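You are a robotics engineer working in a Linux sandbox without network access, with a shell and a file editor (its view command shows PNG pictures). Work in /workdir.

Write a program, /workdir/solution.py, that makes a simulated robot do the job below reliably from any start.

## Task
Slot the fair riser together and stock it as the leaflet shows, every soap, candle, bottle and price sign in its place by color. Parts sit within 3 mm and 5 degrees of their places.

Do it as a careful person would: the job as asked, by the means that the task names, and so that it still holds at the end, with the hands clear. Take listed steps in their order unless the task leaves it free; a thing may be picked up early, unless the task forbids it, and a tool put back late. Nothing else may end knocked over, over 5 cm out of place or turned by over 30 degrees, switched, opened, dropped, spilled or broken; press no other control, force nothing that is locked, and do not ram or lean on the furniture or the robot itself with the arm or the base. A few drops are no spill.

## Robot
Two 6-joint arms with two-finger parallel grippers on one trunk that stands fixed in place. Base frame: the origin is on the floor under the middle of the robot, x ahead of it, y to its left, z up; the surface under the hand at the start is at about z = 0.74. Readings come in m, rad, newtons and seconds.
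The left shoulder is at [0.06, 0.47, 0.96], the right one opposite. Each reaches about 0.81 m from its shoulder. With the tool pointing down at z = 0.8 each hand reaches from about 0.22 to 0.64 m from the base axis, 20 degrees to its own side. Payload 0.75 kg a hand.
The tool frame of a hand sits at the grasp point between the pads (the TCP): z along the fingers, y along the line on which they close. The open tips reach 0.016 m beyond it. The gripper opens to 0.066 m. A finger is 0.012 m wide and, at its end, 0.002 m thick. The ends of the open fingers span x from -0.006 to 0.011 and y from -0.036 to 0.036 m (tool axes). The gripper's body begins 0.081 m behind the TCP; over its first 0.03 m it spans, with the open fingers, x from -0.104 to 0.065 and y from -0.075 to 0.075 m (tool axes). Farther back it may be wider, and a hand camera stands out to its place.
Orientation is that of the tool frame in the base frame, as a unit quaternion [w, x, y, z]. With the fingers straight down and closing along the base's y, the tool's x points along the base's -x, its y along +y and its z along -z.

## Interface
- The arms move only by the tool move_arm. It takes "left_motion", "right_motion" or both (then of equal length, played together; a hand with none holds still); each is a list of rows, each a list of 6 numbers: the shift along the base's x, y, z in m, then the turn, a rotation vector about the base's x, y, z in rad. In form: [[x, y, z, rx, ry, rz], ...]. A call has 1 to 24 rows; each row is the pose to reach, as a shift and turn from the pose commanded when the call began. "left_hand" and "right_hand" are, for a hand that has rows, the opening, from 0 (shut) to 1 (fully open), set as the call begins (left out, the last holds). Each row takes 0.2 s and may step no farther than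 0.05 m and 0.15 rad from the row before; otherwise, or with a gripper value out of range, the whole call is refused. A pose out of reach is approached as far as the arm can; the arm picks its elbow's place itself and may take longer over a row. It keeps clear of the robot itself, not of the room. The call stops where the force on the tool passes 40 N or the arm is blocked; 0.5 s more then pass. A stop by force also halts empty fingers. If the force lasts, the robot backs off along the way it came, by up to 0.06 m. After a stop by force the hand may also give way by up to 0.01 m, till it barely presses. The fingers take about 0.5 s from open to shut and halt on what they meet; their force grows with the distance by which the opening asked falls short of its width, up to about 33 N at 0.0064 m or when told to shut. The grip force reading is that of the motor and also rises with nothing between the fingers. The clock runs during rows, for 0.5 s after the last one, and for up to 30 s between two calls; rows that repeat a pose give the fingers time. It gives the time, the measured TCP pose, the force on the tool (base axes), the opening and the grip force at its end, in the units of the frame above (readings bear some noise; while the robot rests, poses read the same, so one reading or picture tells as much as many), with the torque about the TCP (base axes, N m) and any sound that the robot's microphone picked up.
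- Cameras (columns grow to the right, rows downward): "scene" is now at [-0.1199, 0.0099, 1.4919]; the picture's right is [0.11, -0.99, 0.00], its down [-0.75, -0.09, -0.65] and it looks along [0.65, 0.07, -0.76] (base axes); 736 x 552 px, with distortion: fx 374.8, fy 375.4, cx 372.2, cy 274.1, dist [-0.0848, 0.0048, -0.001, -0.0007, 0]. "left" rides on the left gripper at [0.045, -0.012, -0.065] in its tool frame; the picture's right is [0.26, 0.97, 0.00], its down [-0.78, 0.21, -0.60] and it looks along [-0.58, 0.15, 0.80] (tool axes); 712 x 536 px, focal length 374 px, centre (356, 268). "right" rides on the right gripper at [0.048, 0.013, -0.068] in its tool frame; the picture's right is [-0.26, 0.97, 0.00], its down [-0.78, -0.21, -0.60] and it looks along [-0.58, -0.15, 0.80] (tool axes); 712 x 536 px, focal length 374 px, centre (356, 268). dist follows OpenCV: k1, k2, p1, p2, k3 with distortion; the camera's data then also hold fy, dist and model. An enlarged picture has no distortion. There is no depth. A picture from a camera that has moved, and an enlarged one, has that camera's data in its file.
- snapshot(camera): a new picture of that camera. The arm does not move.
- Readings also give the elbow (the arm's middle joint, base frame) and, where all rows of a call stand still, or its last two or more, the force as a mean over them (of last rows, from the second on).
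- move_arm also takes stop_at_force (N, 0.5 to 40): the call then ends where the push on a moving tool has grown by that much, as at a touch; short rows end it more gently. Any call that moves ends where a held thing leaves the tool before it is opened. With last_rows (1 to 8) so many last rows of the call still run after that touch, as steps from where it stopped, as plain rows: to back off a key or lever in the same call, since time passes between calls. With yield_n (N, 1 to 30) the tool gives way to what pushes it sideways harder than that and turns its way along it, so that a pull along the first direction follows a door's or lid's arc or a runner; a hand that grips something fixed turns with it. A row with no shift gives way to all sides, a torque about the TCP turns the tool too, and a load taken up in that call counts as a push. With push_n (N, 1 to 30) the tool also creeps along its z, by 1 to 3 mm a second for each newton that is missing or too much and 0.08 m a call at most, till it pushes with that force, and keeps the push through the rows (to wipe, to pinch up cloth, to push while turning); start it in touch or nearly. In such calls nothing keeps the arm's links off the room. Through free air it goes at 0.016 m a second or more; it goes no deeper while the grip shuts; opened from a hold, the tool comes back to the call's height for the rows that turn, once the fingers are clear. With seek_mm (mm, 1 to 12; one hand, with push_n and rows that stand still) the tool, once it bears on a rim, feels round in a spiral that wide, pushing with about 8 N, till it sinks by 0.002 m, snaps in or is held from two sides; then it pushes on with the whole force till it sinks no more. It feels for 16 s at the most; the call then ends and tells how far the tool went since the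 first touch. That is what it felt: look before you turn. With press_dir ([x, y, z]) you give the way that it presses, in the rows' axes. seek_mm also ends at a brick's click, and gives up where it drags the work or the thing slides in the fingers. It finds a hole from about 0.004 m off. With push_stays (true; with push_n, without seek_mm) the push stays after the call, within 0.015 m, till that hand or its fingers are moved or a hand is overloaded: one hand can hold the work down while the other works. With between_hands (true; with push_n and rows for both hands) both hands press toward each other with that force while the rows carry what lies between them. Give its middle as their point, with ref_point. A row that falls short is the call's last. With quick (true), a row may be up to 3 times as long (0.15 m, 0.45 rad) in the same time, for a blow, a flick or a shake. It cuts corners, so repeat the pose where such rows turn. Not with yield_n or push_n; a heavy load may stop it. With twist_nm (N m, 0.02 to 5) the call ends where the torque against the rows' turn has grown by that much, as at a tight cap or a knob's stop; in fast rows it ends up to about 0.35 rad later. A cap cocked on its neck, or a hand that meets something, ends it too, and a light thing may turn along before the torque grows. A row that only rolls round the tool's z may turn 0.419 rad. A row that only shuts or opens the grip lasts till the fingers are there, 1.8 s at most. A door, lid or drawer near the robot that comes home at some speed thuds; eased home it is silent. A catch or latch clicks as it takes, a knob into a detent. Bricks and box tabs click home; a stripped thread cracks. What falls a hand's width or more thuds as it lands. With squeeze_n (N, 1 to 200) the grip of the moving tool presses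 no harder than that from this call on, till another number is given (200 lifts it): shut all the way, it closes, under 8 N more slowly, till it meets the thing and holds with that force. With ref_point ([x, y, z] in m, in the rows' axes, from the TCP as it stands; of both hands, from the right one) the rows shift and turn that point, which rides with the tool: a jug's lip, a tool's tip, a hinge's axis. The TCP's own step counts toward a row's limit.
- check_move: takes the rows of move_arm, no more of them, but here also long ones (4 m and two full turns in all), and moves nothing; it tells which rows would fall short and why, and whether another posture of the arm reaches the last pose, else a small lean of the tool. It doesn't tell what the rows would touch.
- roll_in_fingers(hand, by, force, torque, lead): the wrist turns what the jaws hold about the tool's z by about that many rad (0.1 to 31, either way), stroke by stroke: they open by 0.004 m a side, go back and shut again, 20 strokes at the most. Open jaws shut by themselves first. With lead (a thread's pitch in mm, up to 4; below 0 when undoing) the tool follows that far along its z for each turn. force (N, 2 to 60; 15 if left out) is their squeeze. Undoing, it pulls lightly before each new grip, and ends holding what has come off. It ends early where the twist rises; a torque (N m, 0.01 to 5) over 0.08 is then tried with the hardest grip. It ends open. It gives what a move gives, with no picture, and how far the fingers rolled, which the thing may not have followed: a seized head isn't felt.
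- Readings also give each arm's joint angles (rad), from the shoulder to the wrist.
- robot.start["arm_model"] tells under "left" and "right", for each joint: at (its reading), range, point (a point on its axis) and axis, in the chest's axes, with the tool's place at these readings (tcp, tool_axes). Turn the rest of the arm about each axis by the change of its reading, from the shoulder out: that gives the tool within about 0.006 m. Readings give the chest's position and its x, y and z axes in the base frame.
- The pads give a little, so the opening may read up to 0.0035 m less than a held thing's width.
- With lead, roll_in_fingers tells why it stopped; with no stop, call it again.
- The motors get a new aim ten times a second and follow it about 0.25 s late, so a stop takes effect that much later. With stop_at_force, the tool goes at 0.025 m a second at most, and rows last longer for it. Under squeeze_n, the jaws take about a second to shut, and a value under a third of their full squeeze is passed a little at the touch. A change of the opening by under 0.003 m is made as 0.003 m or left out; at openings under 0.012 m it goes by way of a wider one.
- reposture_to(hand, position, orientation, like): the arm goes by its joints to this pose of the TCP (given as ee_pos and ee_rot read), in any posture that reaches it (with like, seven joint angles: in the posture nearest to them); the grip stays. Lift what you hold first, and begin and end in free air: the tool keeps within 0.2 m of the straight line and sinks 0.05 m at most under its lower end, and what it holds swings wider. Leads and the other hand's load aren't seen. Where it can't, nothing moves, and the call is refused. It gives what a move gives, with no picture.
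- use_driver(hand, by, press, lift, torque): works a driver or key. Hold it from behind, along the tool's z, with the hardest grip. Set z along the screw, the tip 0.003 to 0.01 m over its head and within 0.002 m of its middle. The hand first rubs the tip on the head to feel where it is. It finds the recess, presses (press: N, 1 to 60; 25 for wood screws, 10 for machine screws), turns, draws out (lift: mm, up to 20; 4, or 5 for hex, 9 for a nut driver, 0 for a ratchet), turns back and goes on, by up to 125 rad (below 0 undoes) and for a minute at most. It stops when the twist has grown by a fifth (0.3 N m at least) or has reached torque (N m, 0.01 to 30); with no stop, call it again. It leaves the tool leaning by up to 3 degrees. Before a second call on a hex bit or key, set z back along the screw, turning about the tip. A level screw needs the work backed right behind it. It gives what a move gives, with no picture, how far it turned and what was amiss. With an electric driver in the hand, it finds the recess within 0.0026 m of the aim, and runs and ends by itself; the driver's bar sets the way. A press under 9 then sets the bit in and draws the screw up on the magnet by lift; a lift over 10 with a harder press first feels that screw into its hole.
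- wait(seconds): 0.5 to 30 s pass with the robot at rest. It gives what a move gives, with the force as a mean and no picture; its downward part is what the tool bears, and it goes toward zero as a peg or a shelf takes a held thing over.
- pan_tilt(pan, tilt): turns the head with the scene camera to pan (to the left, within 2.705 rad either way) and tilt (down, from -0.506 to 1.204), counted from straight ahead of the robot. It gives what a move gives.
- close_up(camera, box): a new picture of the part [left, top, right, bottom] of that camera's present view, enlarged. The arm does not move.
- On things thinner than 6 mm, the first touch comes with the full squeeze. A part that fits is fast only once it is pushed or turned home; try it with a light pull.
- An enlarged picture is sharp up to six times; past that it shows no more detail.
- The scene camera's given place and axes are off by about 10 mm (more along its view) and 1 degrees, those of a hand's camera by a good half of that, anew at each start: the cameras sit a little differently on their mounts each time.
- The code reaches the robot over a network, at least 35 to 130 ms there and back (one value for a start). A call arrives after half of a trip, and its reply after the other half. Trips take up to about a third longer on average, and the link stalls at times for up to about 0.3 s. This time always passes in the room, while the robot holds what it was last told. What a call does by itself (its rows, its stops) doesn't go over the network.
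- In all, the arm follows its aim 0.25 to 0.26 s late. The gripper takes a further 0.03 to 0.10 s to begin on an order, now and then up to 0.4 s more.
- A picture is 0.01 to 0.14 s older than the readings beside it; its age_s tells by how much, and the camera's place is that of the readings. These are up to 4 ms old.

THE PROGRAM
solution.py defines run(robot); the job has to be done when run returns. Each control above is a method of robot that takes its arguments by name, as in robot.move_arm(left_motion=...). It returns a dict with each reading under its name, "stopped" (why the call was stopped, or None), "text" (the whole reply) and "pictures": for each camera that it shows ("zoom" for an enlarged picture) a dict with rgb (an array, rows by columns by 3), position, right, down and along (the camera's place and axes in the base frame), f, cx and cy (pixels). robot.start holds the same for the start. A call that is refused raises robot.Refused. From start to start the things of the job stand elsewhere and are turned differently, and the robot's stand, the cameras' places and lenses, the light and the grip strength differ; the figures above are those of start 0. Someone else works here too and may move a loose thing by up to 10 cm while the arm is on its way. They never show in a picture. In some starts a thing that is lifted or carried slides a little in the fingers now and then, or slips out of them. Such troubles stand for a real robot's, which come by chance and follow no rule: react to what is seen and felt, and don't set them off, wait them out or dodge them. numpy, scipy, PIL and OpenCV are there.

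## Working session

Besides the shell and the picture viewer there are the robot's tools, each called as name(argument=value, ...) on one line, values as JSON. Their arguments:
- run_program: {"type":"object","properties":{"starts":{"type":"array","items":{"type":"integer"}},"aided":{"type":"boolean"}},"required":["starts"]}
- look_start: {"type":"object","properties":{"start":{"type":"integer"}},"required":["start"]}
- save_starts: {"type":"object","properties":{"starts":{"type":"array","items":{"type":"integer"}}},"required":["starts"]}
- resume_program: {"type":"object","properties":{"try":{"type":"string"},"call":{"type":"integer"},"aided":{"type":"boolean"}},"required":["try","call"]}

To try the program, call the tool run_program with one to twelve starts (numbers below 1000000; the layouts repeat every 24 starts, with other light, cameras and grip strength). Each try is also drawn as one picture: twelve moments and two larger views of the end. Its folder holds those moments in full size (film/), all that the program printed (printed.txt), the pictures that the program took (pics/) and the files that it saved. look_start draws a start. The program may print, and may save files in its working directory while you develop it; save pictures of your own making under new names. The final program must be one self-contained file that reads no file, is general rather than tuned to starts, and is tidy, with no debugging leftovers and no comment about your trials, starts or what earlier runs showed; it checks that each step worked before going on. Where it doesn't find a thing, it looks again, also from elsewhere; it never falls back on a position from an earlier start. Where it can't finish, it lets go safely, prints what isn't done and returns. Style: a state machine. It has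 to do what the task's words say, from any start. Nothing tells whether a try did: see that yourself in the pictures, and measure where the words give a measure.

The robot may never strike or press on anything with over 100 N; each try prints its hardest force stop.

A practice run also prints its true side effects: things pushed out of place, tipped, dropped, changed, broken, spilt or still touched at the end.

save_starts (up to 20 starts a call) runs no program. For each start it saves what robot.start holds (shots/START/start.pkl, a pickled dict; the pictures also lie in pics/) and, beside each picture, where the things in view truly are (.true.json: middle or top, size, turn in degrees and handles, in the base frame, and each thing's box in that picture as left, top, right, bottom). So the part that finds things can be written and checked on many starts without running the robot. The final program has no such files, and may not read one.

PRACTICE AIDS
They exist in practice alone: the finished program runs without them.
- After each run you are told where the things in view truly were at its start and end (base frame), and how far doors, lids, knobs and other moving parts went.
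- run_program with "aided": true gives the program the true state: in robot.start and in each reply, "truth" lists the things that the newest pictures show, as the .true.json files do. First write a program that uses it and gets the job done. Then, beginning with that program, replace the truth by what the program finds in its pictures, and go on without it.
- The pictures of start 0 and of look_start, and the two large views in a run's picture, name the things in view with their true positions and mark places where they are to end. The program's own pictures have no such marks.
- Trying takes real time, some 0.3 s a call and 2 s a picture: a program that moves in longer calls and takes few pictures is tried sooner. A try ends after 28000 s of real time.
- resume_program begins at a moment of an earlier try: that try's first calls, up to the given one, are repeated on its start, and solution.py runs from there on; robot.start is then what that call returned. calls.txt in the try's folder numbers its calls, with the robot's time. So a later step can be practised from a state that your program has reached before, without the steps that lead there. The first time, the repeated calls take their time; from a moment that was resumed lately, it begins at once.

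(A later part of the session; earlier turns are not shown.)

```bash
cd /workdir/dev; cat src/i_planning.py
```

```text
# ---------------------------------------------------------------- planning

PINCH_POINT = np.array([3, 0, 8]) * MM
STAND_OFF = 60 * MM
PICK_SPARE, RELEASE_SPARE = 14 * MM, 6 * MM
JOINT_LEVERS = np.array([0.5, 0.5, 0.35, 0.15, 0.2, 0.12])
RANDOM = np.random.default_rng(0)


def backed(tools, distance):
    """Tool poses drawn back along the fingers."""
    return tools @ pose(-UP * distance)


def poses_from(positions, rotations):
    result = np.tile(np.eye(4), (len(positions), 1, 1))
    result[:, :3, 3], result[:, :3, :3] = positions, rotations
    return result


def crowding(gaps, least, scale):
    """A cost that grows as gaps get narrow and is infinite under the least."""
    return np.where(gaps > least, 3 * np.exp((least - gaps).clip(max=0) / scale), np.inf)


def lever_cost(shape, tool):
    """A cost for the thing's weight turning it between the pads."""
    lever = np.linalg.norm(np.cross(apply(tool, PINCH_POINT) - shape.centre, tool[:3, 1]))
    return lever / 0.1 + (lever / 0.07) ** 3


class Holds:
    """Ways to hold a thing: tool poses in its frame, the widths between the fingers, and costs."""

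    def __init__(self, tools, widths, costs):
        self.tools, self.widths, self.costs = np.array(tools), np.array(widths), np.array(costs)

    def __len__(self):
        return len(self.costs)

    def __iter__(self):
        return (self[[i]] for i in range(len(self)))

    def __getitem__(self, index):
        return Holds(self.tools[index], self.widths[index], self.costs[index])

    def plus(self, costs):
        return Holds(self.tools, self.widths, self.costs + costs)

    def all_round(self, shape):
        """The same holds for each of the shape's symmetries."""
        count = len(shape.symmetries)
        return Holds((shape.symmetries[:, None] @ self.tools).reshape(-1, 4, 4),
                     np.tile(self.widths, count), np.tile(self.costs, count))

    def best(self, count, shuffle=0.0):
        order = np.argsort(self.costs + shuffle * RANDOM.random(len(self)))
        return self[order[:min(count, np.isfinite(self.costs).sum())]]

    def openings(self, spare):
        return np.minimum(self.widths + spare, FULL_OPENING)


@cache
def holds_of(shape, side):
    """All holds in which the hand itself keeps clear of the shape."""
    rows = []
    for (point, axis, width, cost), sign, angle in itertools.product(shape.pinches, (-1, 1), range(0, 360, 15)):
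        tool = frame(point, turn(axis * angle * DEG) @ np.roll(axis, 1), sign * axis) @ pose(-PINCH_POINT)
        rows.append((tool, width, cost + lever_cost(shape, tool)))
    holds, alone = Holds(*zip(*rows)), [Body("thing", shape, np.eye(4))]
    gaps = [clearance(*hand_points(side, backed(holds.tools, back), holds.openings(PICK_SPARE) + 0.01), alone)
            for back in np.linspace(0, STAND_OFF, 4)]
    pads = np.array([apply(tool, [PINCH_POINT, PINCH_POINT + 5 * MM * UP]) for tool in holds.tools])
    astray = np.where(clearance(pads, 0, alone) < 1.1 * MM, 0, np.inf)
    return holds.plus(crowding(np.min(gaps, 0), 4 * MM, 2 * MM) + astray).best(len(holds))


class Planner:
    """Chooses holds, meeting places for the two hands, viewpoints and paths."""

    def __init__(self, workplace):
        self.workplace, self.rig = workplace, workplace.rig

    def fixtures(self, thing):
        return self.workplace.known(but=thing) + [self.workplace.bench, self.workplace.room]

    def stroke_costs(self, arm, tools, openings, shifts, bodies):
        """The costs of working at tool poses: coming and going along the fingers, and making the shifts."""
        costs = np.zeros(len(tools))
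        for back, shift in [(b, 0 * UP) for b in np.linspace(0, STAND_OFF, 4)] + [(0, s) for s in shifts]:
            live = np.nonzero(np.isfinite(costs))[0]
            q = arm.joints_for(pose(shift) @ backed(tools[live], back))
            cost = strain(q)
            within = np.isfinite(cost)
            cost[within] += crowding(arm.gaps(q[within], openings[live][within], bodies, enough=0.012), MM, 2.5 * MM)
            costs[live] = np.maximum(costs[live], cost)
        return costs

    def pick_costs(self, arm, thing, holds):
        return self.stroke_costs(arm, thing.pose @ holds.tools, holds.openings(PICK_SPARE),
                                 [UP * lift_of(thing) * share for share in (0.5, 1)], self.fixtures(thing))

    def seat_costs(self, arm, thing, holds):
        """The cost of seating the thing from each hold, for each of its symmetries."""
        every = holds.all_round(thing.shape)
        costs = self.stroke_costs(arm, pose(UP * thing.drop) @ self.workplace.seat_of(thing) @ every.tools, every.openings(RELEASE_SPARE),
                                  [UP * (thing.depth + 5 * MM - thing.drop), self.entry_of(thing) - UP * thing.drop], self.fixtures(thing))
        return costs.reshape(-1, len(holds))

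    def entry_of(self, thing):
        """The shift from the thing's seat to where it is first brought."""
        return UP * (thing.depth + 25 * MM) - self.workplace.base.pose[:3, 0] * 12 * MM

    def seating_holds(self, thing):
        """For each arm, all holds with the cost of seating the thing from them."""
        holds = {arm: holds_of(thing.shape, arm.side) for arm in self.rig.arms}
        return {arm: each.plus(self.seat_costs(arm, thing, each).min(0)).all_round(thing.shape) for arm, each in holds.items()}

    def choose_pick(self, thing, seating):
        """The arm and the hold to pick the thing up with, so that it needs the least passing on."""
        picks, options = {}, []
        for arm in self.rig.arms:
            holds = holds_of(thing.shape, arm.side).all_round(thing.shape)
            picks[arm] = holds.plus(self.pick_costs(arm, thing, holds))
            direct = picks[arm].plus(seating[arm].costs).best(1)
            options += [(direct.costs[0], arm, direct)] if direct else []
        for least, tries, transfer in self.transfers(thing):
            if any(option[0] < least for option in options):
                break
            for arm in picks:
                onward = ((hold, transfer(thing, arm, hold, seating)) for hold in picks[arm].best(tries, shuffle=2))
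                options += [(hold.costs[0] + found[0], arm, hold)
                            for hold, found in itertools.islice((pair for pair in onward if pair[1]), 2)]
        if not options:
            raise Setback(f"no way to pick up the {thing.name}")
        return min(options, key=lambda option: option[0])

    def transfers(self, thing):
        """The ways to change the hold on a thing, best first: their least cost, and how many holds to try."""
        ways = [(6, 24, self.choose_handover), (12, 8, partial(self.choose_handover, handovers=2))]
        return [(6, 6, self.choose_set_down)] * thing.shape.stands_alone + ways

    def choose_set_down(self, thing, arm, held, seating):
        """The cost, no hold, and a free place at which to set the thing down so that a hand can seat it."""
        shape, bench, bodies = thing.shape, self.workplace.bench, self.fixtures(thing)
        centres = apply(bench.pose, RANDOM.uniform((-0.19, -0.42, 0), (0.12, 0.42, 0), (6000, 3)))
        square = RANDOM.integers(0, 4, len(centres)) * np.pi / 2
        turns = bench.pose[:3, :3] @ about(2, square + RANDOM.uniform(-1, 1, len(centres)) ** 3 * np.pi / 4)
        poses = poses_from(centres, turns) @ shape.symmetries[np.argmax(shape.symmetries[:, 2, 2] * held.tools[0, 2, 2] < 0)]
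        boxes = shape.box @ poses[:, :3, :3].swapaxes(1, 2) + poses[:, None, :3, 3]
        poses[:, 2, 3] += TRAY_TOP - boxes[..., 2].min(1)
        bearing = boxes + 0.25 * (boxes.mean(1, keepdims=True) - boxes)
        level = (abs(Ground(bench, self.workplace.known(but=thing)).height(bearing) - TRAY_TOP) < MM).all(1)
        poses = poses[level & (strain(arm.joints_for(poses @ held.tools)) < 2)][:600]
        points = shape.probes @ poses[:, :3, :3].swapaxes(1, 2) + poses[:, None, :3, 3]
        points[..., 2] = points[..., 2].clip(TRAY_TOP + 19 * MM)
        room = clearance(points, 0, [body for body in bodies if body is not bench], 0.05)
        poses, room = (each[clearance(points, 0, bodies) > 18 * MM][:150] for each in (poses, room))
        costs = self.stroke_costs(arm, poses @ held.tools, held.openings(PICK_SPARE).repeat(len(poses)), [UP * 0.03], bodies)
        costs += (0.05 - room) / 0.03
        costs += 0.3 * shape.radius / 0.03 * joint_distances(arm.joints_for(poses @ held.tools), arm.joints_for(thing.pose @ held.tools))[:, 0]
        poses, costs = poses[costs < 5], costs[costs < 5]
        onward = np.full(len(poses), np.inf)
        for taker, takes in seating.items():
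            takes = takes.best(60, shuffle=1.5)
            tools = poses[:, None] @ takes.tools
            rough = strain(taker.joints_for(tools)) + takes.costs + costs[:, None] + RANDOM.random(tools.shape[:2])
            which, take = np.unravel_index(np.argsort(rough, None)[:500], rough.shape)
            picking = self.stroke_costs(taker, tools[which, take], takes.openings(PICK_SPARE)[take], [UP * 0.03], bodies)
            np.minimum.at(onward, which, picking + takes.costs[take])
        costs += onward
        return (3 + costs.min(), None, poses[costs.argmin()]) if np.isfinite(costs).any() else None

    def choose_handover(self, thing, giver, held, seating, handovers=1):
        """The cost, the other hand's hold and the thing's pose for the first of so many handovers."""
        taker = self.rig.other(giver)
        takes = seating[taker] if handovers == 1 else holds_of(thing.shape, taker.side).all_round(thing.shape)
        takes = takes.best(300, shuffle=3)
        hand = hand_bodies(giver.side, held.tools[0], held.openings(RELEASE_SPARE)[0])
        for back, away in [(b, 0) for b in np.linspace(0, STAND_OFF, 4)] + [(0, 0.02), (0, 0.04)]:
            tools = pose(held.tools[0, :3, 2] * away) @ backed(takes.tools, back)
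            gaps = clearance(*hand_points(taker.side, tools, takes.openings(PICK_SPARE)), hand, 0.04)
            takes = takes.plus(crowding(gaps, 5 * MM, 8 * MM) / 3).best(300)
        takes = takes.plus(1 + takes.tools[:, :3, 2] @ held.tools[0, :3, 2]).best(4, shuffle=handovers - 0.7)
        for take in takes:
            rest = self.choose_handover(thing, taker, take, seating, handovers - 1) if handovers > 1 else (0,)
            meeting = rest and self.choose_meeting(thing, giver, held, take)
            if meeting:
                return 2 + take.costs[0] + rest[0] + meeting[0], take, meeting[1]
        return None

    def choose_meeting(self, thing, giver, held, take):
        """A pose of the thing, low over the table, at which both arms can hold it: cost and pose."""
        taker, shape = self.rig.other(giver), thing.shape
        front = self.workplace.bench.pose[0, 3] - 0.15
        centres = RANDOM.uniform((front, -0.12, 0.86), (front + 0.12, 0.12, 1.12), (2500, 3))
        turns = Rotation.random(len(centres), random_state=RANDOM)
        for round_ in range(3):
            poses = poses_from(centres - turns.apply(shape.centre), turns.as_matrix())
            q = [arm.joints_for(poses @ backed(hold.tools, back))
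                 for arm, hold in ((giver, held), (taker, take)) for back in (0, STAND_OFF)]
            costs = sum(map(strain, q)) / 2 + 4 * (centres[:, 2] - 0.86)
            costs += 0.15 * abs(q[0] - giver.q).sum(1) * (giver.load is not None)
            for hold in (held, take):
                tools = poses @ hold.tools
                costs += 15 * abs((np.cross(centres - tools[:, :3, 3], UP) * tools[:, :3, 1]).sum(1))
            order = np.argsort(costs)[:min(40, np.isfinite(costs).sum())]
            if not len(order):
                return None
            if round_ < 2:
                parents = np.repeat(order[:20], 25)
                turns = Rotation.from_rotvec(RANDOM.normal(0, 0.2, (len(parents), 3))) * turns[parents]
                centres = centres[parents] + RANDOM.normal(0, 0.02, (len(parents), 3)) * (0.3, 1, 1)
        bodies = self.fixtures(thing)
        gaps = [arm.gaps(joints[order], FULL_OPENING, bodies) for arm, joints in zip((giver, giver, taker, taker), q)]
        gaps.append(clearance(shape.probes @ poses[order, :3, :3].swapaxes(1, 2) + poses[order, None, :3, 3], 0, bodies, 0.03))
        for i in order[np.min(gaps, 0) > 0.025][:5]:
            carried = [Body(thing.name, shape, poses[i])]
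            if all(arm.gaps(mine[[i]], 0, other.bodies(theirs[i])[3:], enough=0.04)[0] > 0.03
                   and clearance(apply(poses[i], shape.probes)[None], 0, arm.bodies(mine[i])[3:])[0] > 0.015
                   for arm, mine, other, theirs in ((giver, q[0], taker, q[2]), (taker, q[2], giver, q[0]))):
                return costs[i], poses[i]
        return None

    def choose_viewpoint(self, arm, points, distance, cost_of=lambda directions: 0):
        """A posture from which the arm's camera sees the points well."""
        bodies, target = self.workplace.obstacles(arm), points.mean(0)
        turns = Rotation.random(5000, random_state=RANDOM).as_matrix()
        turns = turns[turns[:, 2, 2] < 0]
        directions = turns @ unit([0, -0.25, 1])
        eyes = target - directions * distance * RANDOM.uniform(0.9, 1.4, (len(turns), 1))
        q = arm.joints_for(poses_from(eyes, turns) @ inverse(arm.mount))
        costs = strain(q) + cost_of(directions) + np.linalg.norm(eyes - target, axis=1) / distance
        costs += np.linalg.norm((q - arm.q) * JOINT_LEVERS, axis=1)
        order = np.argsort(costs)[:min(150, np.isfinite(costs).sum())]
        order = order[arm.gaps(q[order], FULL_OPENING, bodies, enough=0.05) > 0.04][:30]
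        if not len(order):
            return None
        unseen = [hidden(eyes[i], points, bodies).mean() + hidden(self.rig.head[:3, 3], points, arm.bodies(q[i])).mean() / 2
                  for i in order]
        return q[order[np.argmin(costs[order] + 6 * np.array(unseen))]]

    def choose_display(self, arm):
        """A posture near the present one in which the head sees the load, well clear of everything."""
        thing, bodies = arm.load, self.workplace.obstacles(arm, but=arm.load)
        turns = Rotation.from_rotvec(RANDOM.normal(0, 0.3, (300, 3))).as_matrix() @ arm.pose[:3, :3]
        q = arm.joints_for(poses_from(arm.pose[:3, 3] + RANDOM.uniform((-0.1, -0.1, 0), 0.08, (300, 3)), turns))
        q = q[np.isfinite(strain(q))]
        costs = strain(q) - 100 * arm.gaps(q, arm.opening, bodies, thing, 0.05)
        unseen = [hidden(self.rig.head[:3, 3], apply(arm.tool_at(each) @ arm.grip, thing.shape.probes), arm.bodies(each)).mean()
                  for each in q]
        return q[np.argmin(costs + 4 * np.array(unseen))] if len(q) else arm.q

    def choose_drop(self, arm):
        """A tool pose that puts the arm's load, turned as it is, on a free part of the table."""
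        thing, bodies = arm.load, self.workplace.obstacles(arm, but=arm.load)
        spots = apply(self.workplace.bench.pose, RANDOM.uniform((-0.15, -0.4, 0), (0.2, 0.4, 0), (1500, 3)))
        lowest = min(thing.box[:, 2].min(), arm.pose[2, 3] - 12 * MM)
        foot = pose([*-thing.centre[:2], -lowest]) @ arm.pose
        tools = poses_from(spots, about(2, RANDOM.uniform(-np.pi, np.pi, len(spots)))) @ foot
        q = arm.joints_for(pose(UP * 12 * MM) @ tools)
        costs = strain(q) + strain(arm.joints_for(backed(tools, STAND_OFF)))
        order = np.argsort(costs)[:min(400, np.isfinite(costs).sum())]
        costs = costs[order] + crowding(arm.gaps(q[order], arm.opening, bodies, thing), 6 * MM, 4 * MM)
        return tools[order[costs.argmin()]] if np.isfinite(costs).any() else None

    def roadmap_nodes(self, arm, ends, count):
        """Postures from which a path may be made: above and behind both ends, and scattered in between."""
        tools = arm.tool_at(ends)
        ladders = [pose([-back, 0, up]) @ tools for up in (0.02, 0.05, 0.1, 0.2) for back in (0, 0.04, 0.1)]
        ladders += [pose(UP * up) @ backed(tools, back) for up in (0, 0.04) for back in (0.03, 0.07)]
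        shares = (RANDOM.uniform(-0.1, 1.1, (count, 1)) + RANDOM.normal(0, 0.2, (count, 6))).clip(0, 1)
        shifts = RANDOM.uniform((-0.15, -0.08, 0), (0.05, 0.08, 0.3), (count, 3)) * RANDOM.random((count, 1)) ** 0.5
        scattered = poses_from(shifts, np.eye(3)) @ arm.tool_at(ends[0] + shares * (ends[1] - ends[0]))
        nodes = arm.joints_for(np.concatenate(ladders + [scattered]))
        nodes[-count // 2:] += RANDOM.normal(0, 0.04, (-(-count // 2), 6)) / JOINT_LEVERS
        return nodes[np.isfinite(strain(nodes))]

    def find_path(self, arm, goal):
        """Postures that lead the arm and its load to the goal, as clear of everything as may be."""
        bodies, ends = self.workplace.obstacles(arm, but=arm.load), np.array([arm.q, goal])
        end_gaps = arm.gaps(ends, arm.opening, bodies, arm.load)

        def free(q):
            wanted = (end_gaps - 2 * MM + widening * joint_distances(q, ends)).min(1).clip(max=margin)
            return arm.gaps(q, arm.opening, bodies, arm.load) > wanted

        def joined(a, b):
            return free(np.linspace(a, b, int(joint_distances(a[None], b[None])[0, 0] / 0.012) + 3)[1:-1]).all()

        for margin, widening, count in ((0.025, 0.2, 250), (0.02, 0.08, 600), (0.01, 0.04, 900), (0.004, 0, 1500)):
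            if joined(*ends):
                return ends[1:]
            nodes = self.roadmap_nodes(arm, ends, count)
            route = lazy_route(np.vstack([ends, nodes[free(nodes)]]), joined)
            if route is not None:
                path, i = [], 0
                while i < len(route) - 1:
                    i = next(j for j in range(len(route) - 1, i, -1) if j == i + 1 or joined(route[i], route[j]))
                    path += [route[i]] * 2
                return np.array(path[:-1])
        raise Setback(f"no free path for the {arm.side} arm")


def joint_distances(a, b):
    return cdist(a * JOINT_LEVERS, b * JOINT_LEVERS)


def lazy_route(nodes, joined):
    """The shortest route from the first node to the second, testing only the links that it would use."""
    lengths = joint_distances(nodes, nodes)
    rank = lengths.argsort(1).argsort(1)
    near = rank <= np.where(np.arange(len(nodes)) < 2, 30, 10)[:, None]
    lengths, checked = (lengths + 0.01) * (near | near.T), set()
    for _ in range(150):
        before = shortest_path(lengths, "D", indices=1, return_predecessors=True)[1]
        if before[0] < 0:
            return None
        route = [0]
        while route[-1] != 1:
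            route.append(before[route[-1]])
        for i, j in zip(route, route[1:]):
            if (i, j) not in checked and not joined(nodes[i], nodes[j]):
                lengths[i, j] = lengths[j, i] = 0
            checked.add((i, j))
        if lengths[route[:-1], route[1:]].all():
            return nodes[route]
    return None


def lift_of(thing):
    return (45 if thing.slots or thing.seated else 30) * MM
```

```bash
cd /workdir/dev; cat src/h_workplace.py src/g_arm.py
```

```text
# ---------------------------------------------------------------- what stands where

PARKED = {"left": frame([0.36, 0.40, 1.17], [0.35, -0.1, -1], LEFT),
          "right": frame([0.33, -0.27, 1.2], [0.35, 0.2, -1], LEFT)}
PANORAMA_FOCAL = 900
SURE_MARK, FAIR_MARK, LEAST_MARK = 0.3, 0.12, 0.06
GOOD_FIT, FAIR_FIT = 0.64, 0.5
# Tries at a fit: a factor for how far off the thing may be, and a share of the first doubt about the arms.
NEAR_TRIES = ((1, 0), (1, 0), (1, 0.01), (1, 0.01), (1, 0.1), (1, 0.1), (1, 0.5), (1, 0.5))
WIDE_TRIES = NEAR_TRIES[:2] + ((2.5, 0), (2.5, 0), (5, 0), (5, 0)) + NEAR_TRIES[2:]


class Thing(Body):
    """A part of the kit, due at a step of the leaflet, which belongs at `seat` in the frame of `support`.

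    It may wait in one of `slots`. It enters `depth` millimetres and is let go `drop` millimetres short of that.
    """

    def __init__(self, step, name, shape, support=None, seat=None, depth=0, slots=(), drop=0):
        super().__init__(name, shape)
        self.step, self.support, self.seat, self.slots = step, support, seat, slots
        self.depth, self.drop = depth * MM, drop * MM
        self.mark, self.last_place = 0, None
        self.seated = False

    def lose(self):
        if self.pose is not None:
            self.last_place = self.centre
        self.pose, self.mark, self.seated = None, 0, False


def kit():
    """The parts in the order of the leaflet's steps."""
    base = Thing(1, "base", base_shape())
    side = side_shape()
    things = [base] + [Thing(2, f"{name} side", side, base, place(0, y, 3), 11, RACK_SLOTS)
                       for name, y in (("left", 136), ("right", -136))]
    shelves = {goods: Thing(3 + tier / 10, f"{goods} shelf", shelf_shape(goods), base, place(x, 0, z + 3, -90), 12)
               for tier, (goods, (x, z)) in enumerate(STEPS.items())}
    things += shelves.values()
    things.append(Thing(4, "header", board_shape("slate", 56, 20), base, place(111, 0, 186, 90), 42, RACK_SLOTS))
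    things.append(Thing(4, "rail", board_shape("coral", 26, 12.5), base, place(-111, 0, 14, 90), 25, RACK_SLOTS, drop=7))
    for step, goods, shape in ((5, "bottle", bottle_shape), (5, "candle", candle_shape), (6, "soap", soap_shape)):
        things += [Thing(step, f"{colour} {goods}", shape(colour), shelves[goods], place(x, 0, POCKET_FLOOR), 5)
                   for colour, x in zip(COLOURS[goods], POCKETS_X)]
    return things + [Thing(7, f"{colour} sign", sign_shape(colour), shelves[goods], place(SIGN_X, 0, SIGN_FLOOR),
                           12 - SIGN_FLOOR, HOLDER_SLOTS) for goods, colour in SIGN_COLOURS.items()]


def apart(shape, a, b):
    """How far and by what angle two poses of a shape differ, symmetries aside."""
    turns = (inverse(a) @ b @ shape.symmetries)[:, :3, :3]
    cosines = turns[:, 2, 2] if len(shape.feet) == 1 else (np.trace(turns, 0, 1, 2) - 1) / 2
    return np.linalg.norm(apply(a, shape.centre) - apply(b, shape.centre)), np.arccos(min(cosines.max(), 1))


class Workplace:
    """The bench and the things on it, as the cameras have shown them."""

    def __init__(self, rig):
        self.rig = rig
        self.bench = Body("bench", bench_shape(), pose([0.5, 0.14, TRAY_TOP]))
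        self.room = Body("room", room_shape(), self.bench.pose)
        self.things = kit()
        self.base, self.sides = self.things[0], self.things[1:3]

    def known(self, but=None):
        return [thing for thing in self.things if thing.pose is not None and thing is not but]

    def riser(self):
        return [self.base] + [thing for thing in self.things[1:] if thing.seated]

    def obstacles(self, arm, but=None):
        return self.known(but) + [self.bench, self.room] + self.rig.other(arm).bodies()

    def seat_of(self, thing):
        """Where the thing belongs; what spans the two sides is set by them."""
        seat = thing.support.pose @ thing.seat
        if self.bearers(thing) is self.sides:
            left, right = (apply(side.pose, thing.seat[:3, 3] - UP * side.seat[2, 3]) for side in self.sides)
            seat = pose((left + right) / 2, align(self.base.pose[:3, 1], unit(left - right)) @ seat[:3, :3])
        return seat

    def is_home(self, thing, shift=2.5 * MM, angle=4 * DEG):
        if thing.pose is None or thing.support is None or not self.is_ready_for(thing):
            return False
        return (np.array(apart(thing.shape, thing.pose, self.seat_of(thing))) < (shift, angle)).all()

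    def bearers(self, thing):
        """The parts that hold the thing when it is home."""
        return self.sides if thing.support is self.base and thing not in self.sides else [thing.support]

    def is_ready_for(self, thing):
        return all(bearer.seated for bearer in self.bearers(thing))

    def panorama(self):
        """The whole table, stitched from three enlarged pictures."""
        tiles = [self.rig.view(corners(0.2, 0.78, y - 0.2, y + 0.2, 0.74, 0.8)) for y in (0.58, 0.15, -0.28)]
        bounds = np.vstack([(np.array([(0, 0), tile.size]) - tile.centre) / tile.focal for tile in tiles])
        centre, size = -bounds.min(0) * PANORAMA_FOCAL, (np.ptp(bounds, axis=0) * PANORAMA_FOCAL).astype(int)
        rgb = np.zeros((*size[::-1], 3), np.uint8)
        for tile in tiles:
            scale = PANORAMA_FOCAL / tile.focal
            cv2.warpAffine(tile.rgb, np.c_[scale * np.eye(2), centre - scale * tile.centre], size, rgb,
                           borderMode=cv2.BORDER_TRANSPARENT)
        picture = {"rgb": rgb, "f": PANORAMA_FOCAL, "cx": centre[0] + 0.5, "cy": centre[1] + 0.5}
        return View(picture, self.rig.head, self.rig.bodies())

    def find_bench(self, view):
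        """Finds the tray with its rack, and from it the head camera's true pose."""
        finder, shape, given = Finder(view, self.bench, self.room, []), self.bench.shape, view.pose
        finder.prepare(shape, finder.covered(view.screens))
        x, y, yaw = finder.random.uniform((0.3, -0.2, -0.07), (0.7, 0.45, 0.07), (20000, 3)).T
        turns = about(2, yaw)
        guesses = finder.breed(shape, lambda _: TRAY_TOP + shape.box[:, 2].min(), turns, np.c_[x, y, 0 * x] + turns @ shape.centre)
        results, both = [], [self.bench, self.room]
        for guess in guesses[:3] * 2:
            self.bench.pose, self.room.pose, view.pose = guess, guess, given
            for shift in (12, 5):
                unknowns = [Unknown(bodies, guess[:3, 3], doubt((shift, shift, 0), (0, 0, shift * share)))
                            for bodies, share in ((both, 0.25), ([self.room], 0.06))]
                fit = Fit([view], both, both, unknowns + [Unknown([view], view.eye, doubt(10, 0.9))], len(results))
            results.append((fit.score()[0], self.bench.pose, self.room.pose, view.pose))
        score, self.bench.pose, self.room.pose, view.pose = max(results, key=lambda result: result[0])
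        if score < 0.3:
            raise Setback("the tray is not in view")
        self.rig.head = view.pose

    def seek(self, view, things, enough=SURE_MARK):
        """Checks the things as far as the view shows them, and searches it for those whose mark is not enough."""
        finder = Finder(view, self.bench, self.room, self.known())
        things = sorted(things, key=lambda t: (not t.shape.bears_things, -t.shape.radius.round(1), np.ptp(t.shape.box[:, 2])))
        guesses = {thing: [] if thing.pose is None else [thing.pose] for thing in things}
        for thing in things:
            others = self.known(but=thing)
            if thing.pose is not None and finder.paint_match(thing, others)[1] > 0.4:
                mark, found = finder.best_of(thing, [thing.pose], others)
                if mark < min(FAIR_MARK, thing.mark / 2) or apart(thing.shape, thing.pose, found.pose)[0] > 6 * MM:
                    thing.lose()
        for thing in things:
            if thing.mark >= enough or thing.seated:
                continue
            others = self.known(but=thing)
            slots = [self.bench.pose @ slot for slot in thing.slots]
            guesses[thing] += [slot @ half_turn for slot in slots for half_turn in HALF_TURNS
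                               if all(np.linalg.norm(slot[:3, 3] - other.pose[:3, 3]) > 15 * MM for other in others)]
            mark, found = finder.best_of(thing, guesses[thing], others)
            if mark < (FAIR_MARK if thing.slots else enough):
                mark, found = max((mark, found), finder.search(thing, others), key=lambda result: result[0])
            if mark > max(thing.mark, LEAST_MARK):
                thing.pose, thing.doubt, thing.mark = found.pose, found.doubt + doubt((2.5, 2.5, 0.5), (0.3, 0.3, 1)), mark
                if thing is self.base and self.read_lettering(view):
                    thing.pose = (finder.best_of(thing, [thing.pose], others)[1] or thing).pose

    def read_lettering(self, view):
        """Turns what is known of the base round if the word on its front shows at the other edge."""
        vote = 0
        for sign, half_turn in zip((1, -1), HALF_TURNS):
            points = apply(self.base.pose @ half_turn, LETTERING)
            shown = view.shows(points + MM * UP, self.known(but=self.base))
            if shown.mean() > 0.6:
                dark, light = np.percentile(sample(view.smooth, view.project(points[shown])[0][None]).mean(2), (4, 96))
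                vote += sign * (1 - dark / light - 0.25)
        if vote < -0.08:
            self.base.pose = self.base.pose @ HALF_TURNS[1]
        return vote < -0.08

    def observe(self, views, loose=(), tries=WIDE_TRIES, guesses=()):
        """Fits the arms, the riser and the loose things to the views; returns the fit's quality, or 0 if it is poor.

        The first loose thing is the one that matters: it is tried farther and farther off, and at the guesses.
        """
        loose = list(loose)
        arms = [arm for arm in self.rig.arms if arm.load in loose or any(view.arm is arm for view in views)]
        marks = [thing for thing in self.known() if thing in loose or thing.mark > SURE_MARK and thing.shape.radius > 0.1
                 and all(thing is not arm.load for arm in self.rig.arms)]
        before, results = {member: member.pose for member in self.known() + self.rig.arms + views}, []
        for guess, (scale, mistrust) in [(None, each) for each in tries] + [(each, (3, 0)) for each in guesses]:
            if guess is not None:
                loose[0].pose = guess
            of_arms = [arm.unknown(views, mistrust) for arm in arms]
            of_things = [Unknown(self.riser(), self.base.centre, self.base.doubt)] if self.base in marks else []
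            of_things += [Unknown([thing], thing.centre, thing.doubt * (scale ** 2 if thing in loose[:1] else 1))
                          for thing in marks if thing is not self.base and (thing in loose or not thing.seated)]
            unknowns = of_arms + of_things + [Unknown([view], view.eye, doubt(1, 0.1)) for view in views if not view.arm]
            fit = Fit(views, marks + [self.bench], self.known() + [self.bench], unknowns, len(results))
            quality = fit.quality(loose[:1]) - 0.003 * len(results)
            quality *= quality > (GOOD_FIT if mistrust else FAIR_FIT)
            results.append((quality, of_arms, of_things, mistrust, {member: member.pose for member in before}))
            put_back(before)
            if quality > GOOD_FIT:
                break
        quality, of_arms, of_things, mistrust, after = max(results, key=lambda result: result[0])
        if not quality:
            return 0
        put_back(after)
        for arm, unknown in zip(arms, of_arms):
            arm.learn(unknown, mistrust, quality > (GOOD_FIT + FAIR_FIT) / 2)
        for unknown in of_things:
            unknown.members[0].doubt = unknown.covariance + doubt((0.2, 0.2, 0.05), (0.02, 0.02, 0.05))
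        return quality


def put_back(poses):
    for member, old_pose in poses.items():
        member.pose = old_pose


# ---------------------------------------------------------------- the robot

FULL_OPENING, SHUT = 66 * MM, 2 * MM
ROW_LIMITS = np.array([0.045, 0.135])
FLAW_DOUBT = np.diag(np.repeat([0.03, 0.015, 0.001, 0.01], [6, 3, 3, 3]) ** 2)
LEAST_STROKE = np.array([0.006, 0.01, 0.014, 0.014, 0.014, 0.01])


class Setback(Exception):
    """A step has not worked."""


def camera_pose(picture):
    axes = np.array([picture["right"], picture["down"], picture["along"]]).T
    return pose(picture["position"], nearest_rotation(axes))


def hand_bodies(side, tool, opening):
    return [Body("hand", HANDS[side], tool)] + [
        Body("finger", shape, tool @ pose(LEFT * sign * opening / 2)) for sign, shape in FINGERS.items()]


def hand_points(side, tools, openings):
    """The centres of the hand's spheres for many tool poses, and their radii."""
    spheres = HAND_SPHERES[side]
    local = spheres[:, :3] + np.multiply.outer(openings, np.outer(spheres[:, 4], LEFT))
    return local @ tools[:, :3, :3].swapaxes(1, 2) + tools[:, None, :3, 3], spheres[:, 3]


class Arm:
    """One arm: where its tool truly is, what it holds, and how to move it in spite of its soft joints."""

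    def __init__(self, rig, side, start):
        self.rig, self.side = rig, side
        self.flaws, self.flaw_doubt = np.zeros(15), FLAW_DOUBT.copy()
        self.aim, self.lean, self.bias = None, np.zeros(6), np.zeros(6)
        self.load = self.grip = self.width = None
        self.adrift = True
        self.read(start)
        self.mount = self.measure_mount(start["pictures"][side])

    def measure_mount(self, picture):
        """Where the camera sits on the hand, from how it sees the fingers."""
        view = View(picture, inverse(self.pose) @ camera_pose(picture))
        Fit([view], hand_bodies(self.side, np.eye(4), self.opening)[1:], [], [Unknown([view], view.eye, doubt(6, 0.6))])
        return view.pose

    def read(self, reply):
        rotation = Rotation.from_quat(np.roll(reply[self.side + "_ee_rot"], -1)).as_matrix()
        self.q = solve_joints(self.side, pose(reply[self.side + "_ee_pos"], rotation))
        self.opening = reply[self.side + "_gripper_width"]
        self.pose = self.tool_at(self.q)
        if self.load:
            self.load.move_to(self.pose @ self.grip)

    def tool_at(self, q, flaws=None):
        """The true tool pose; the flaws are offsets of the joints, of the shoulder and of the tool."""
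        flaws = self.flaws if flaws is None else flaws
        return pose(flaws[6:9]) @ forward(self.side, q + flaws[:6]) @ pose(flaws[9:12], turn(flaws[12:]))

    def joints_for(self, tool):
        bare = pose(-self.flaws[6:9]) @ tool @ inverse(pose(self.flaws[9:12], turn(self.flaws[12:])))
        return solve_joints(self.side, bare) - self.flaws[:6]

    def sensitivity(self):
        tool = self.tool_at(self.q)
        return np.array([difference(tool, self.tool_at(self.q, self.flaws + step)) for step in 1e-5 * np.eye(15)]).T / 1e-5

    def unknown(self, views, mistrust):
        """The doubt about the tool's pose, shared by its camera's views and its load."""
        effect = self.sensitivity()
        members = [self] + [view for view in views if view.arm is self] + ([self.load] if self.load else [])
        flaw_doubt = self.flaw_doubt + mistrust * FLAW_DOUBT
        return Unknown(members, self.pose[:3, 3], effect @ flaw_doubt @ effect.T + doubt(0.02, 0.005))

    def learn(self, unknown, mistrust, sure):
        """Updates the flaws from a fit that has moved the tool's pose; only a sure fit lessens the doubt."""
        self.flaw_doubt = self.flaw_doubt + mistrust * FLAW_DOUBT
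        gain = self.flaw_doubt @ self.sensitivity().T @ np.linalg.inv(unknown.prior)
        for _ in range(3):
            self.flaws = self.flaws + gain @ difference(self.tool_at(self.q), self.pose)
        self.flaw_doubt = self.flaw_doubt - sure * gain @ (unknown.prior - unknown.covariance) @ gain.T
        self.pose = self.tool_at(self.q)
        self.hold(self.load)

    def hold(self, thing):
        self.load, self.grip = thing, inverse(self.pose) @ thing.pose if thing else None

    def has_lost_load(self):
        return self.load is not None and self.opening < SHUT

    def bodies(self, q=None):
        q = self.q if q is None else q
        _, places, axes = chain(self.side, q + self.flaws[:6])
        shoulder, elbow, wrist = places[1:4] + self.flaws[6:9]
        return hand_bodies(self.side, self.tool_at(q), self.opening) + [
            Body("forearm", FOREARM_SHAPE, frame(wrist, elbow - wrist, axes[4])),
            Body("upper arm", UPPER_ARM_SHAPE, frame(shoulder, elbow - shoulder, axes[1]))]

    def gaps(self, q, openings, bodies, load=None, enough=0.03):
        """How clear of the bodies, and of itself, the arm is in each of many postures."""
        tools = self.tool_at(q)
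        points, radii = hand_points(self.side, tools, openings)
        places = chain(self.side, q + self.flaws[:6])[1] + self.flaws[6:9]
        forearm = places[:, 3:4] + (places[:, 2:3] - places[:, 3:4]) * FOREARM_SPHERES[:, :1] / FOREARM
        points, radii = np.hstack([points, forearm]), np.r_[radii, FOREARM_SPHERES[:, 1]]
        own = [Body("hand", HANDS[self.side], np.eye(4))]
        if load:
            own.append(Body("load", load.shape, self.grip))
            probes = apply(self.grip, load.shape.probes) @ tools[:, :3, :3].swapaxes(1, 2) + tools[:, None, :3, 3]
            points, radii = np.hstack([points, probes]), np.r_[radii, np.full(probes.shape[1], 2 * MM)]
        folded = (forearm[:, 1:] - tools[:, None, :3, 3]) @ tools[:, :3, :3]
        as_read = points + (forward(self.side, q) - tools)[:, None, :3, 3]
        return np.min([clearance(points, radii, bodies, enough), clearance(as_read, radii, [DECK], enough),
                       clearance(folded, FOREARM_SPHERES[1:, 1] - 15 * MM, own, enough)], 0)

    def jump(self, q):
        """Goes to a posture through free air, after which the motors' aim is known."""
        sag, play = joint_drag(self.side, q)
        tool = forward(self.side, q - sag)
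        self.rig.call("reposture_to", hand=self.side, position=tool[:3, 3].tolist(), like=np.insert(q, 2, 0).tolist(),
                      orientation=np.roll(Rotation.from_matrix(tool[:3, :3]).as_quat(), 1).tolist())
        self.aim, self.lean, self.adrift = q - sag, np.clip((q - self.q) / play, -1, 1), False
        self.bias = np.zeros(6)

    def rows_needed(self, a, b, pace):
        step = np.linalg.norm(difference(forward(self.side, a), forward(self.side, b)).reshape(2, 3), axis=1)
        return int(max(*(step / ROW_LIMITS), abs(b - a).max() / 0.15) / pace) + 1

    def send(self, aims, **options):
        """Sends the motors' aims as rows; a stop is a setback."""
        rows, last = [], self.aim
        for aim in aims:
            count = self.rows_needed(last, aim, 1)
            rows, last = rows + list(np.linspace(last, aim, count + 1)[1:]), aim
        for batch in np.array_split(rows, (len(rows) - 1) // 24 + 1):
            origin = forward(self.side, self.aim)
            options[self.side + "_motion"] = [difference(origin, tool).tolist() for tool in forward(self.side, batch)]
            reply = self.rig.call("move_arm", **options)
            self.aim = batch[-1]
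            if reply["stopped"] or "out of reach" in reply["text"]:
                self.aim, self.lean, self.adrift = self.q, np.zeros(6), True
                raise Setback(f"the {self.side} arm stopped: {reply['stopped'] or 'out of reach'}")
            if self.load and abs(self.opening - self.width) > 2 * MM:
                raise Setback(f"the {self.load.name} has slipped: the fingers are {self.opening / MM:.0f} mm apart")

    def follow(self, path, pace=0.9, rest=1, learning=0.5):
        """Moves through postures, aiming beyond them by the joints' sag and friction and by a learnt bias."""
        aims, q = [], self.q
        travel = np.minimum(abs(np.diff([q, *path], axis=0)).sum(0), 0.6)
        self.flaw_doubt[range(6), range(6)] += (0.003 * travel) ** 2 + 0.0002 ** 2
        for goal in path:
            for step in np.linspace(q, goal, self.rows_needed(q, goal, pace) + 1)[1:]:
                sag, play = joint_drag(self.side, step)
                self.lean, q = np.clip(self.lean + (step - q) / 0.001, -1, 1), step
                aims.append(q - sag + play * self.lean + self.bias)
        self.send(aims + aims[-1:] * rest)
        self.bias = np.clip(self.bias + learning * (abs(self.lean) == 1) * (q - self.q), -0.03, 0.03)

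    def reaches(self, tool):
        return np.isfinite(strain(self.joints_for(tool)))

    def glide(self, tool, step=15 * MM, rest=1, learning=0.5):
        """Moves the tool along a straight line."""
        count = int(1.6 * np.linalg.norm(tool[:3, 3] - self.pose[:3, 3]) / step) + 3
        path = self.joints_for(np.array([between(self.pose, tool, share) for share in eased(count)]))
        if (path < JOINT_LOW - 0.05).any() or (path > JOINT_HIGH + 0.05).any():
            raise Setback(f"the {self.side} arm can't reach")
        self.follow(path, rest=rest, learning=learning)

    def settle(self, tool, learning):
        """Rises and comes down to the pose ever more slowly, every joint sliding one way, which is repeatable."""
        q = self.joints_for(tool)
        stroke = q - self.joints_for(shifted(tool, UP * 14 * MM))
        stroke = np.sign(stroke + 0.002) * np.maximum(abs(stroke), LEAST_STROKE)
        self.follow(q - np.outer(np.r_[1, np.linspace(1, 0, 12) ** 2], stroke), 0.5, 1, learning)

    def nudge(self, shift):
        """Shifts the aim slowly and leaves the joints leaning on their friction as they are."""
        count = int(np.linalg.norm(shift) / (1.5 * MM)) + 2
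        self.send(self.aim + np.outer(np.r_[eased(count), 1], self.joints_for(shifted(self.pose, shift)) - self.q))

    def set_opening(self, opening):
        share = float(np.clip(opening / FULL_OPENING, 0, 1))
        self.send([self.aim] * 3, **{self.side + "_hand": share})


class Rig:
    """The robot: two arms and the cameras."""

    def __init__(self, robot):
        self.robot = robot
        self.lenses = robot.start["pictures"]
        self.head = camera_pose(self.lenses["scene"])
        self.arms = [Arm(self, side, robot.start) for side in MIRROR]

    def call(self, name, **arguments):
        try:
            reply = getattr(self.robot, name)(**arguments)
        except self.robot.Refused as refusal:
            raise Setback(f"{name} was refused: {refusal}") from refusal
        if "left_ee_pos" in reply:
            for arm in self.arms:
                arm.read(reply)
        return reply

    def other(self, arm):
        return self.arms[arm is self.arms[0]]

    def bodies(self):
        return [DECK] + [body for arm in self.arms for body in arm.bodies()]

    def turn_head(self, pan, tilt):
        self.call("pan_tilt", pan=pan, tilt=tilt)
        self.head = camera_pose(self.call("snapshot", camera="scene")["pictures"]["scene"])

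    def view(self, points=None, arm=None):
        """A picture from the head or from an arm's camera, enlarged as far as it still holds the points."""
        name, eye = (arm.side, arm.pose @ arm.mount) if arm else ("scene", self.head)
        lens = self.lenses[name]
        size = np.array(lens["rgb"].shape[1::-1])
        pixels = np.array([(0, 0), size])
        if points is not None:
            seen = apply(inverse(eye), points)
            flat = seen[:, :2] / seen[:, 2:].clip(0.02)
            flat *= 1 + lens.get("dist", [0])[0] * (flat ** 2).sum(1, keepdims=True).clip(0, 1.5)
            pixels = (flat * lens["f"] + (lens["cx"], lens["cy"])).clip(0, size)
        half = size / 2 * max(*(np.ptp(pixels, axis=0) / size), 1 / 6)
        middle = ((pixels.min(0) + pixels.max(0)) / 2).clip(half, size - half)
        picture = self.call("close_up", camera=name, box=np.r_[middle - half, middle + half].tolist())["pictures"]["zoom"]
        if not arm:
            return View(picture, self.head, self.bodies())
        screens = arm.bodies()[1:3] + self.other(arm).bodies() + [DECK]
        return View(picture, arm.pose @ arm.mount, screens, arm)
```

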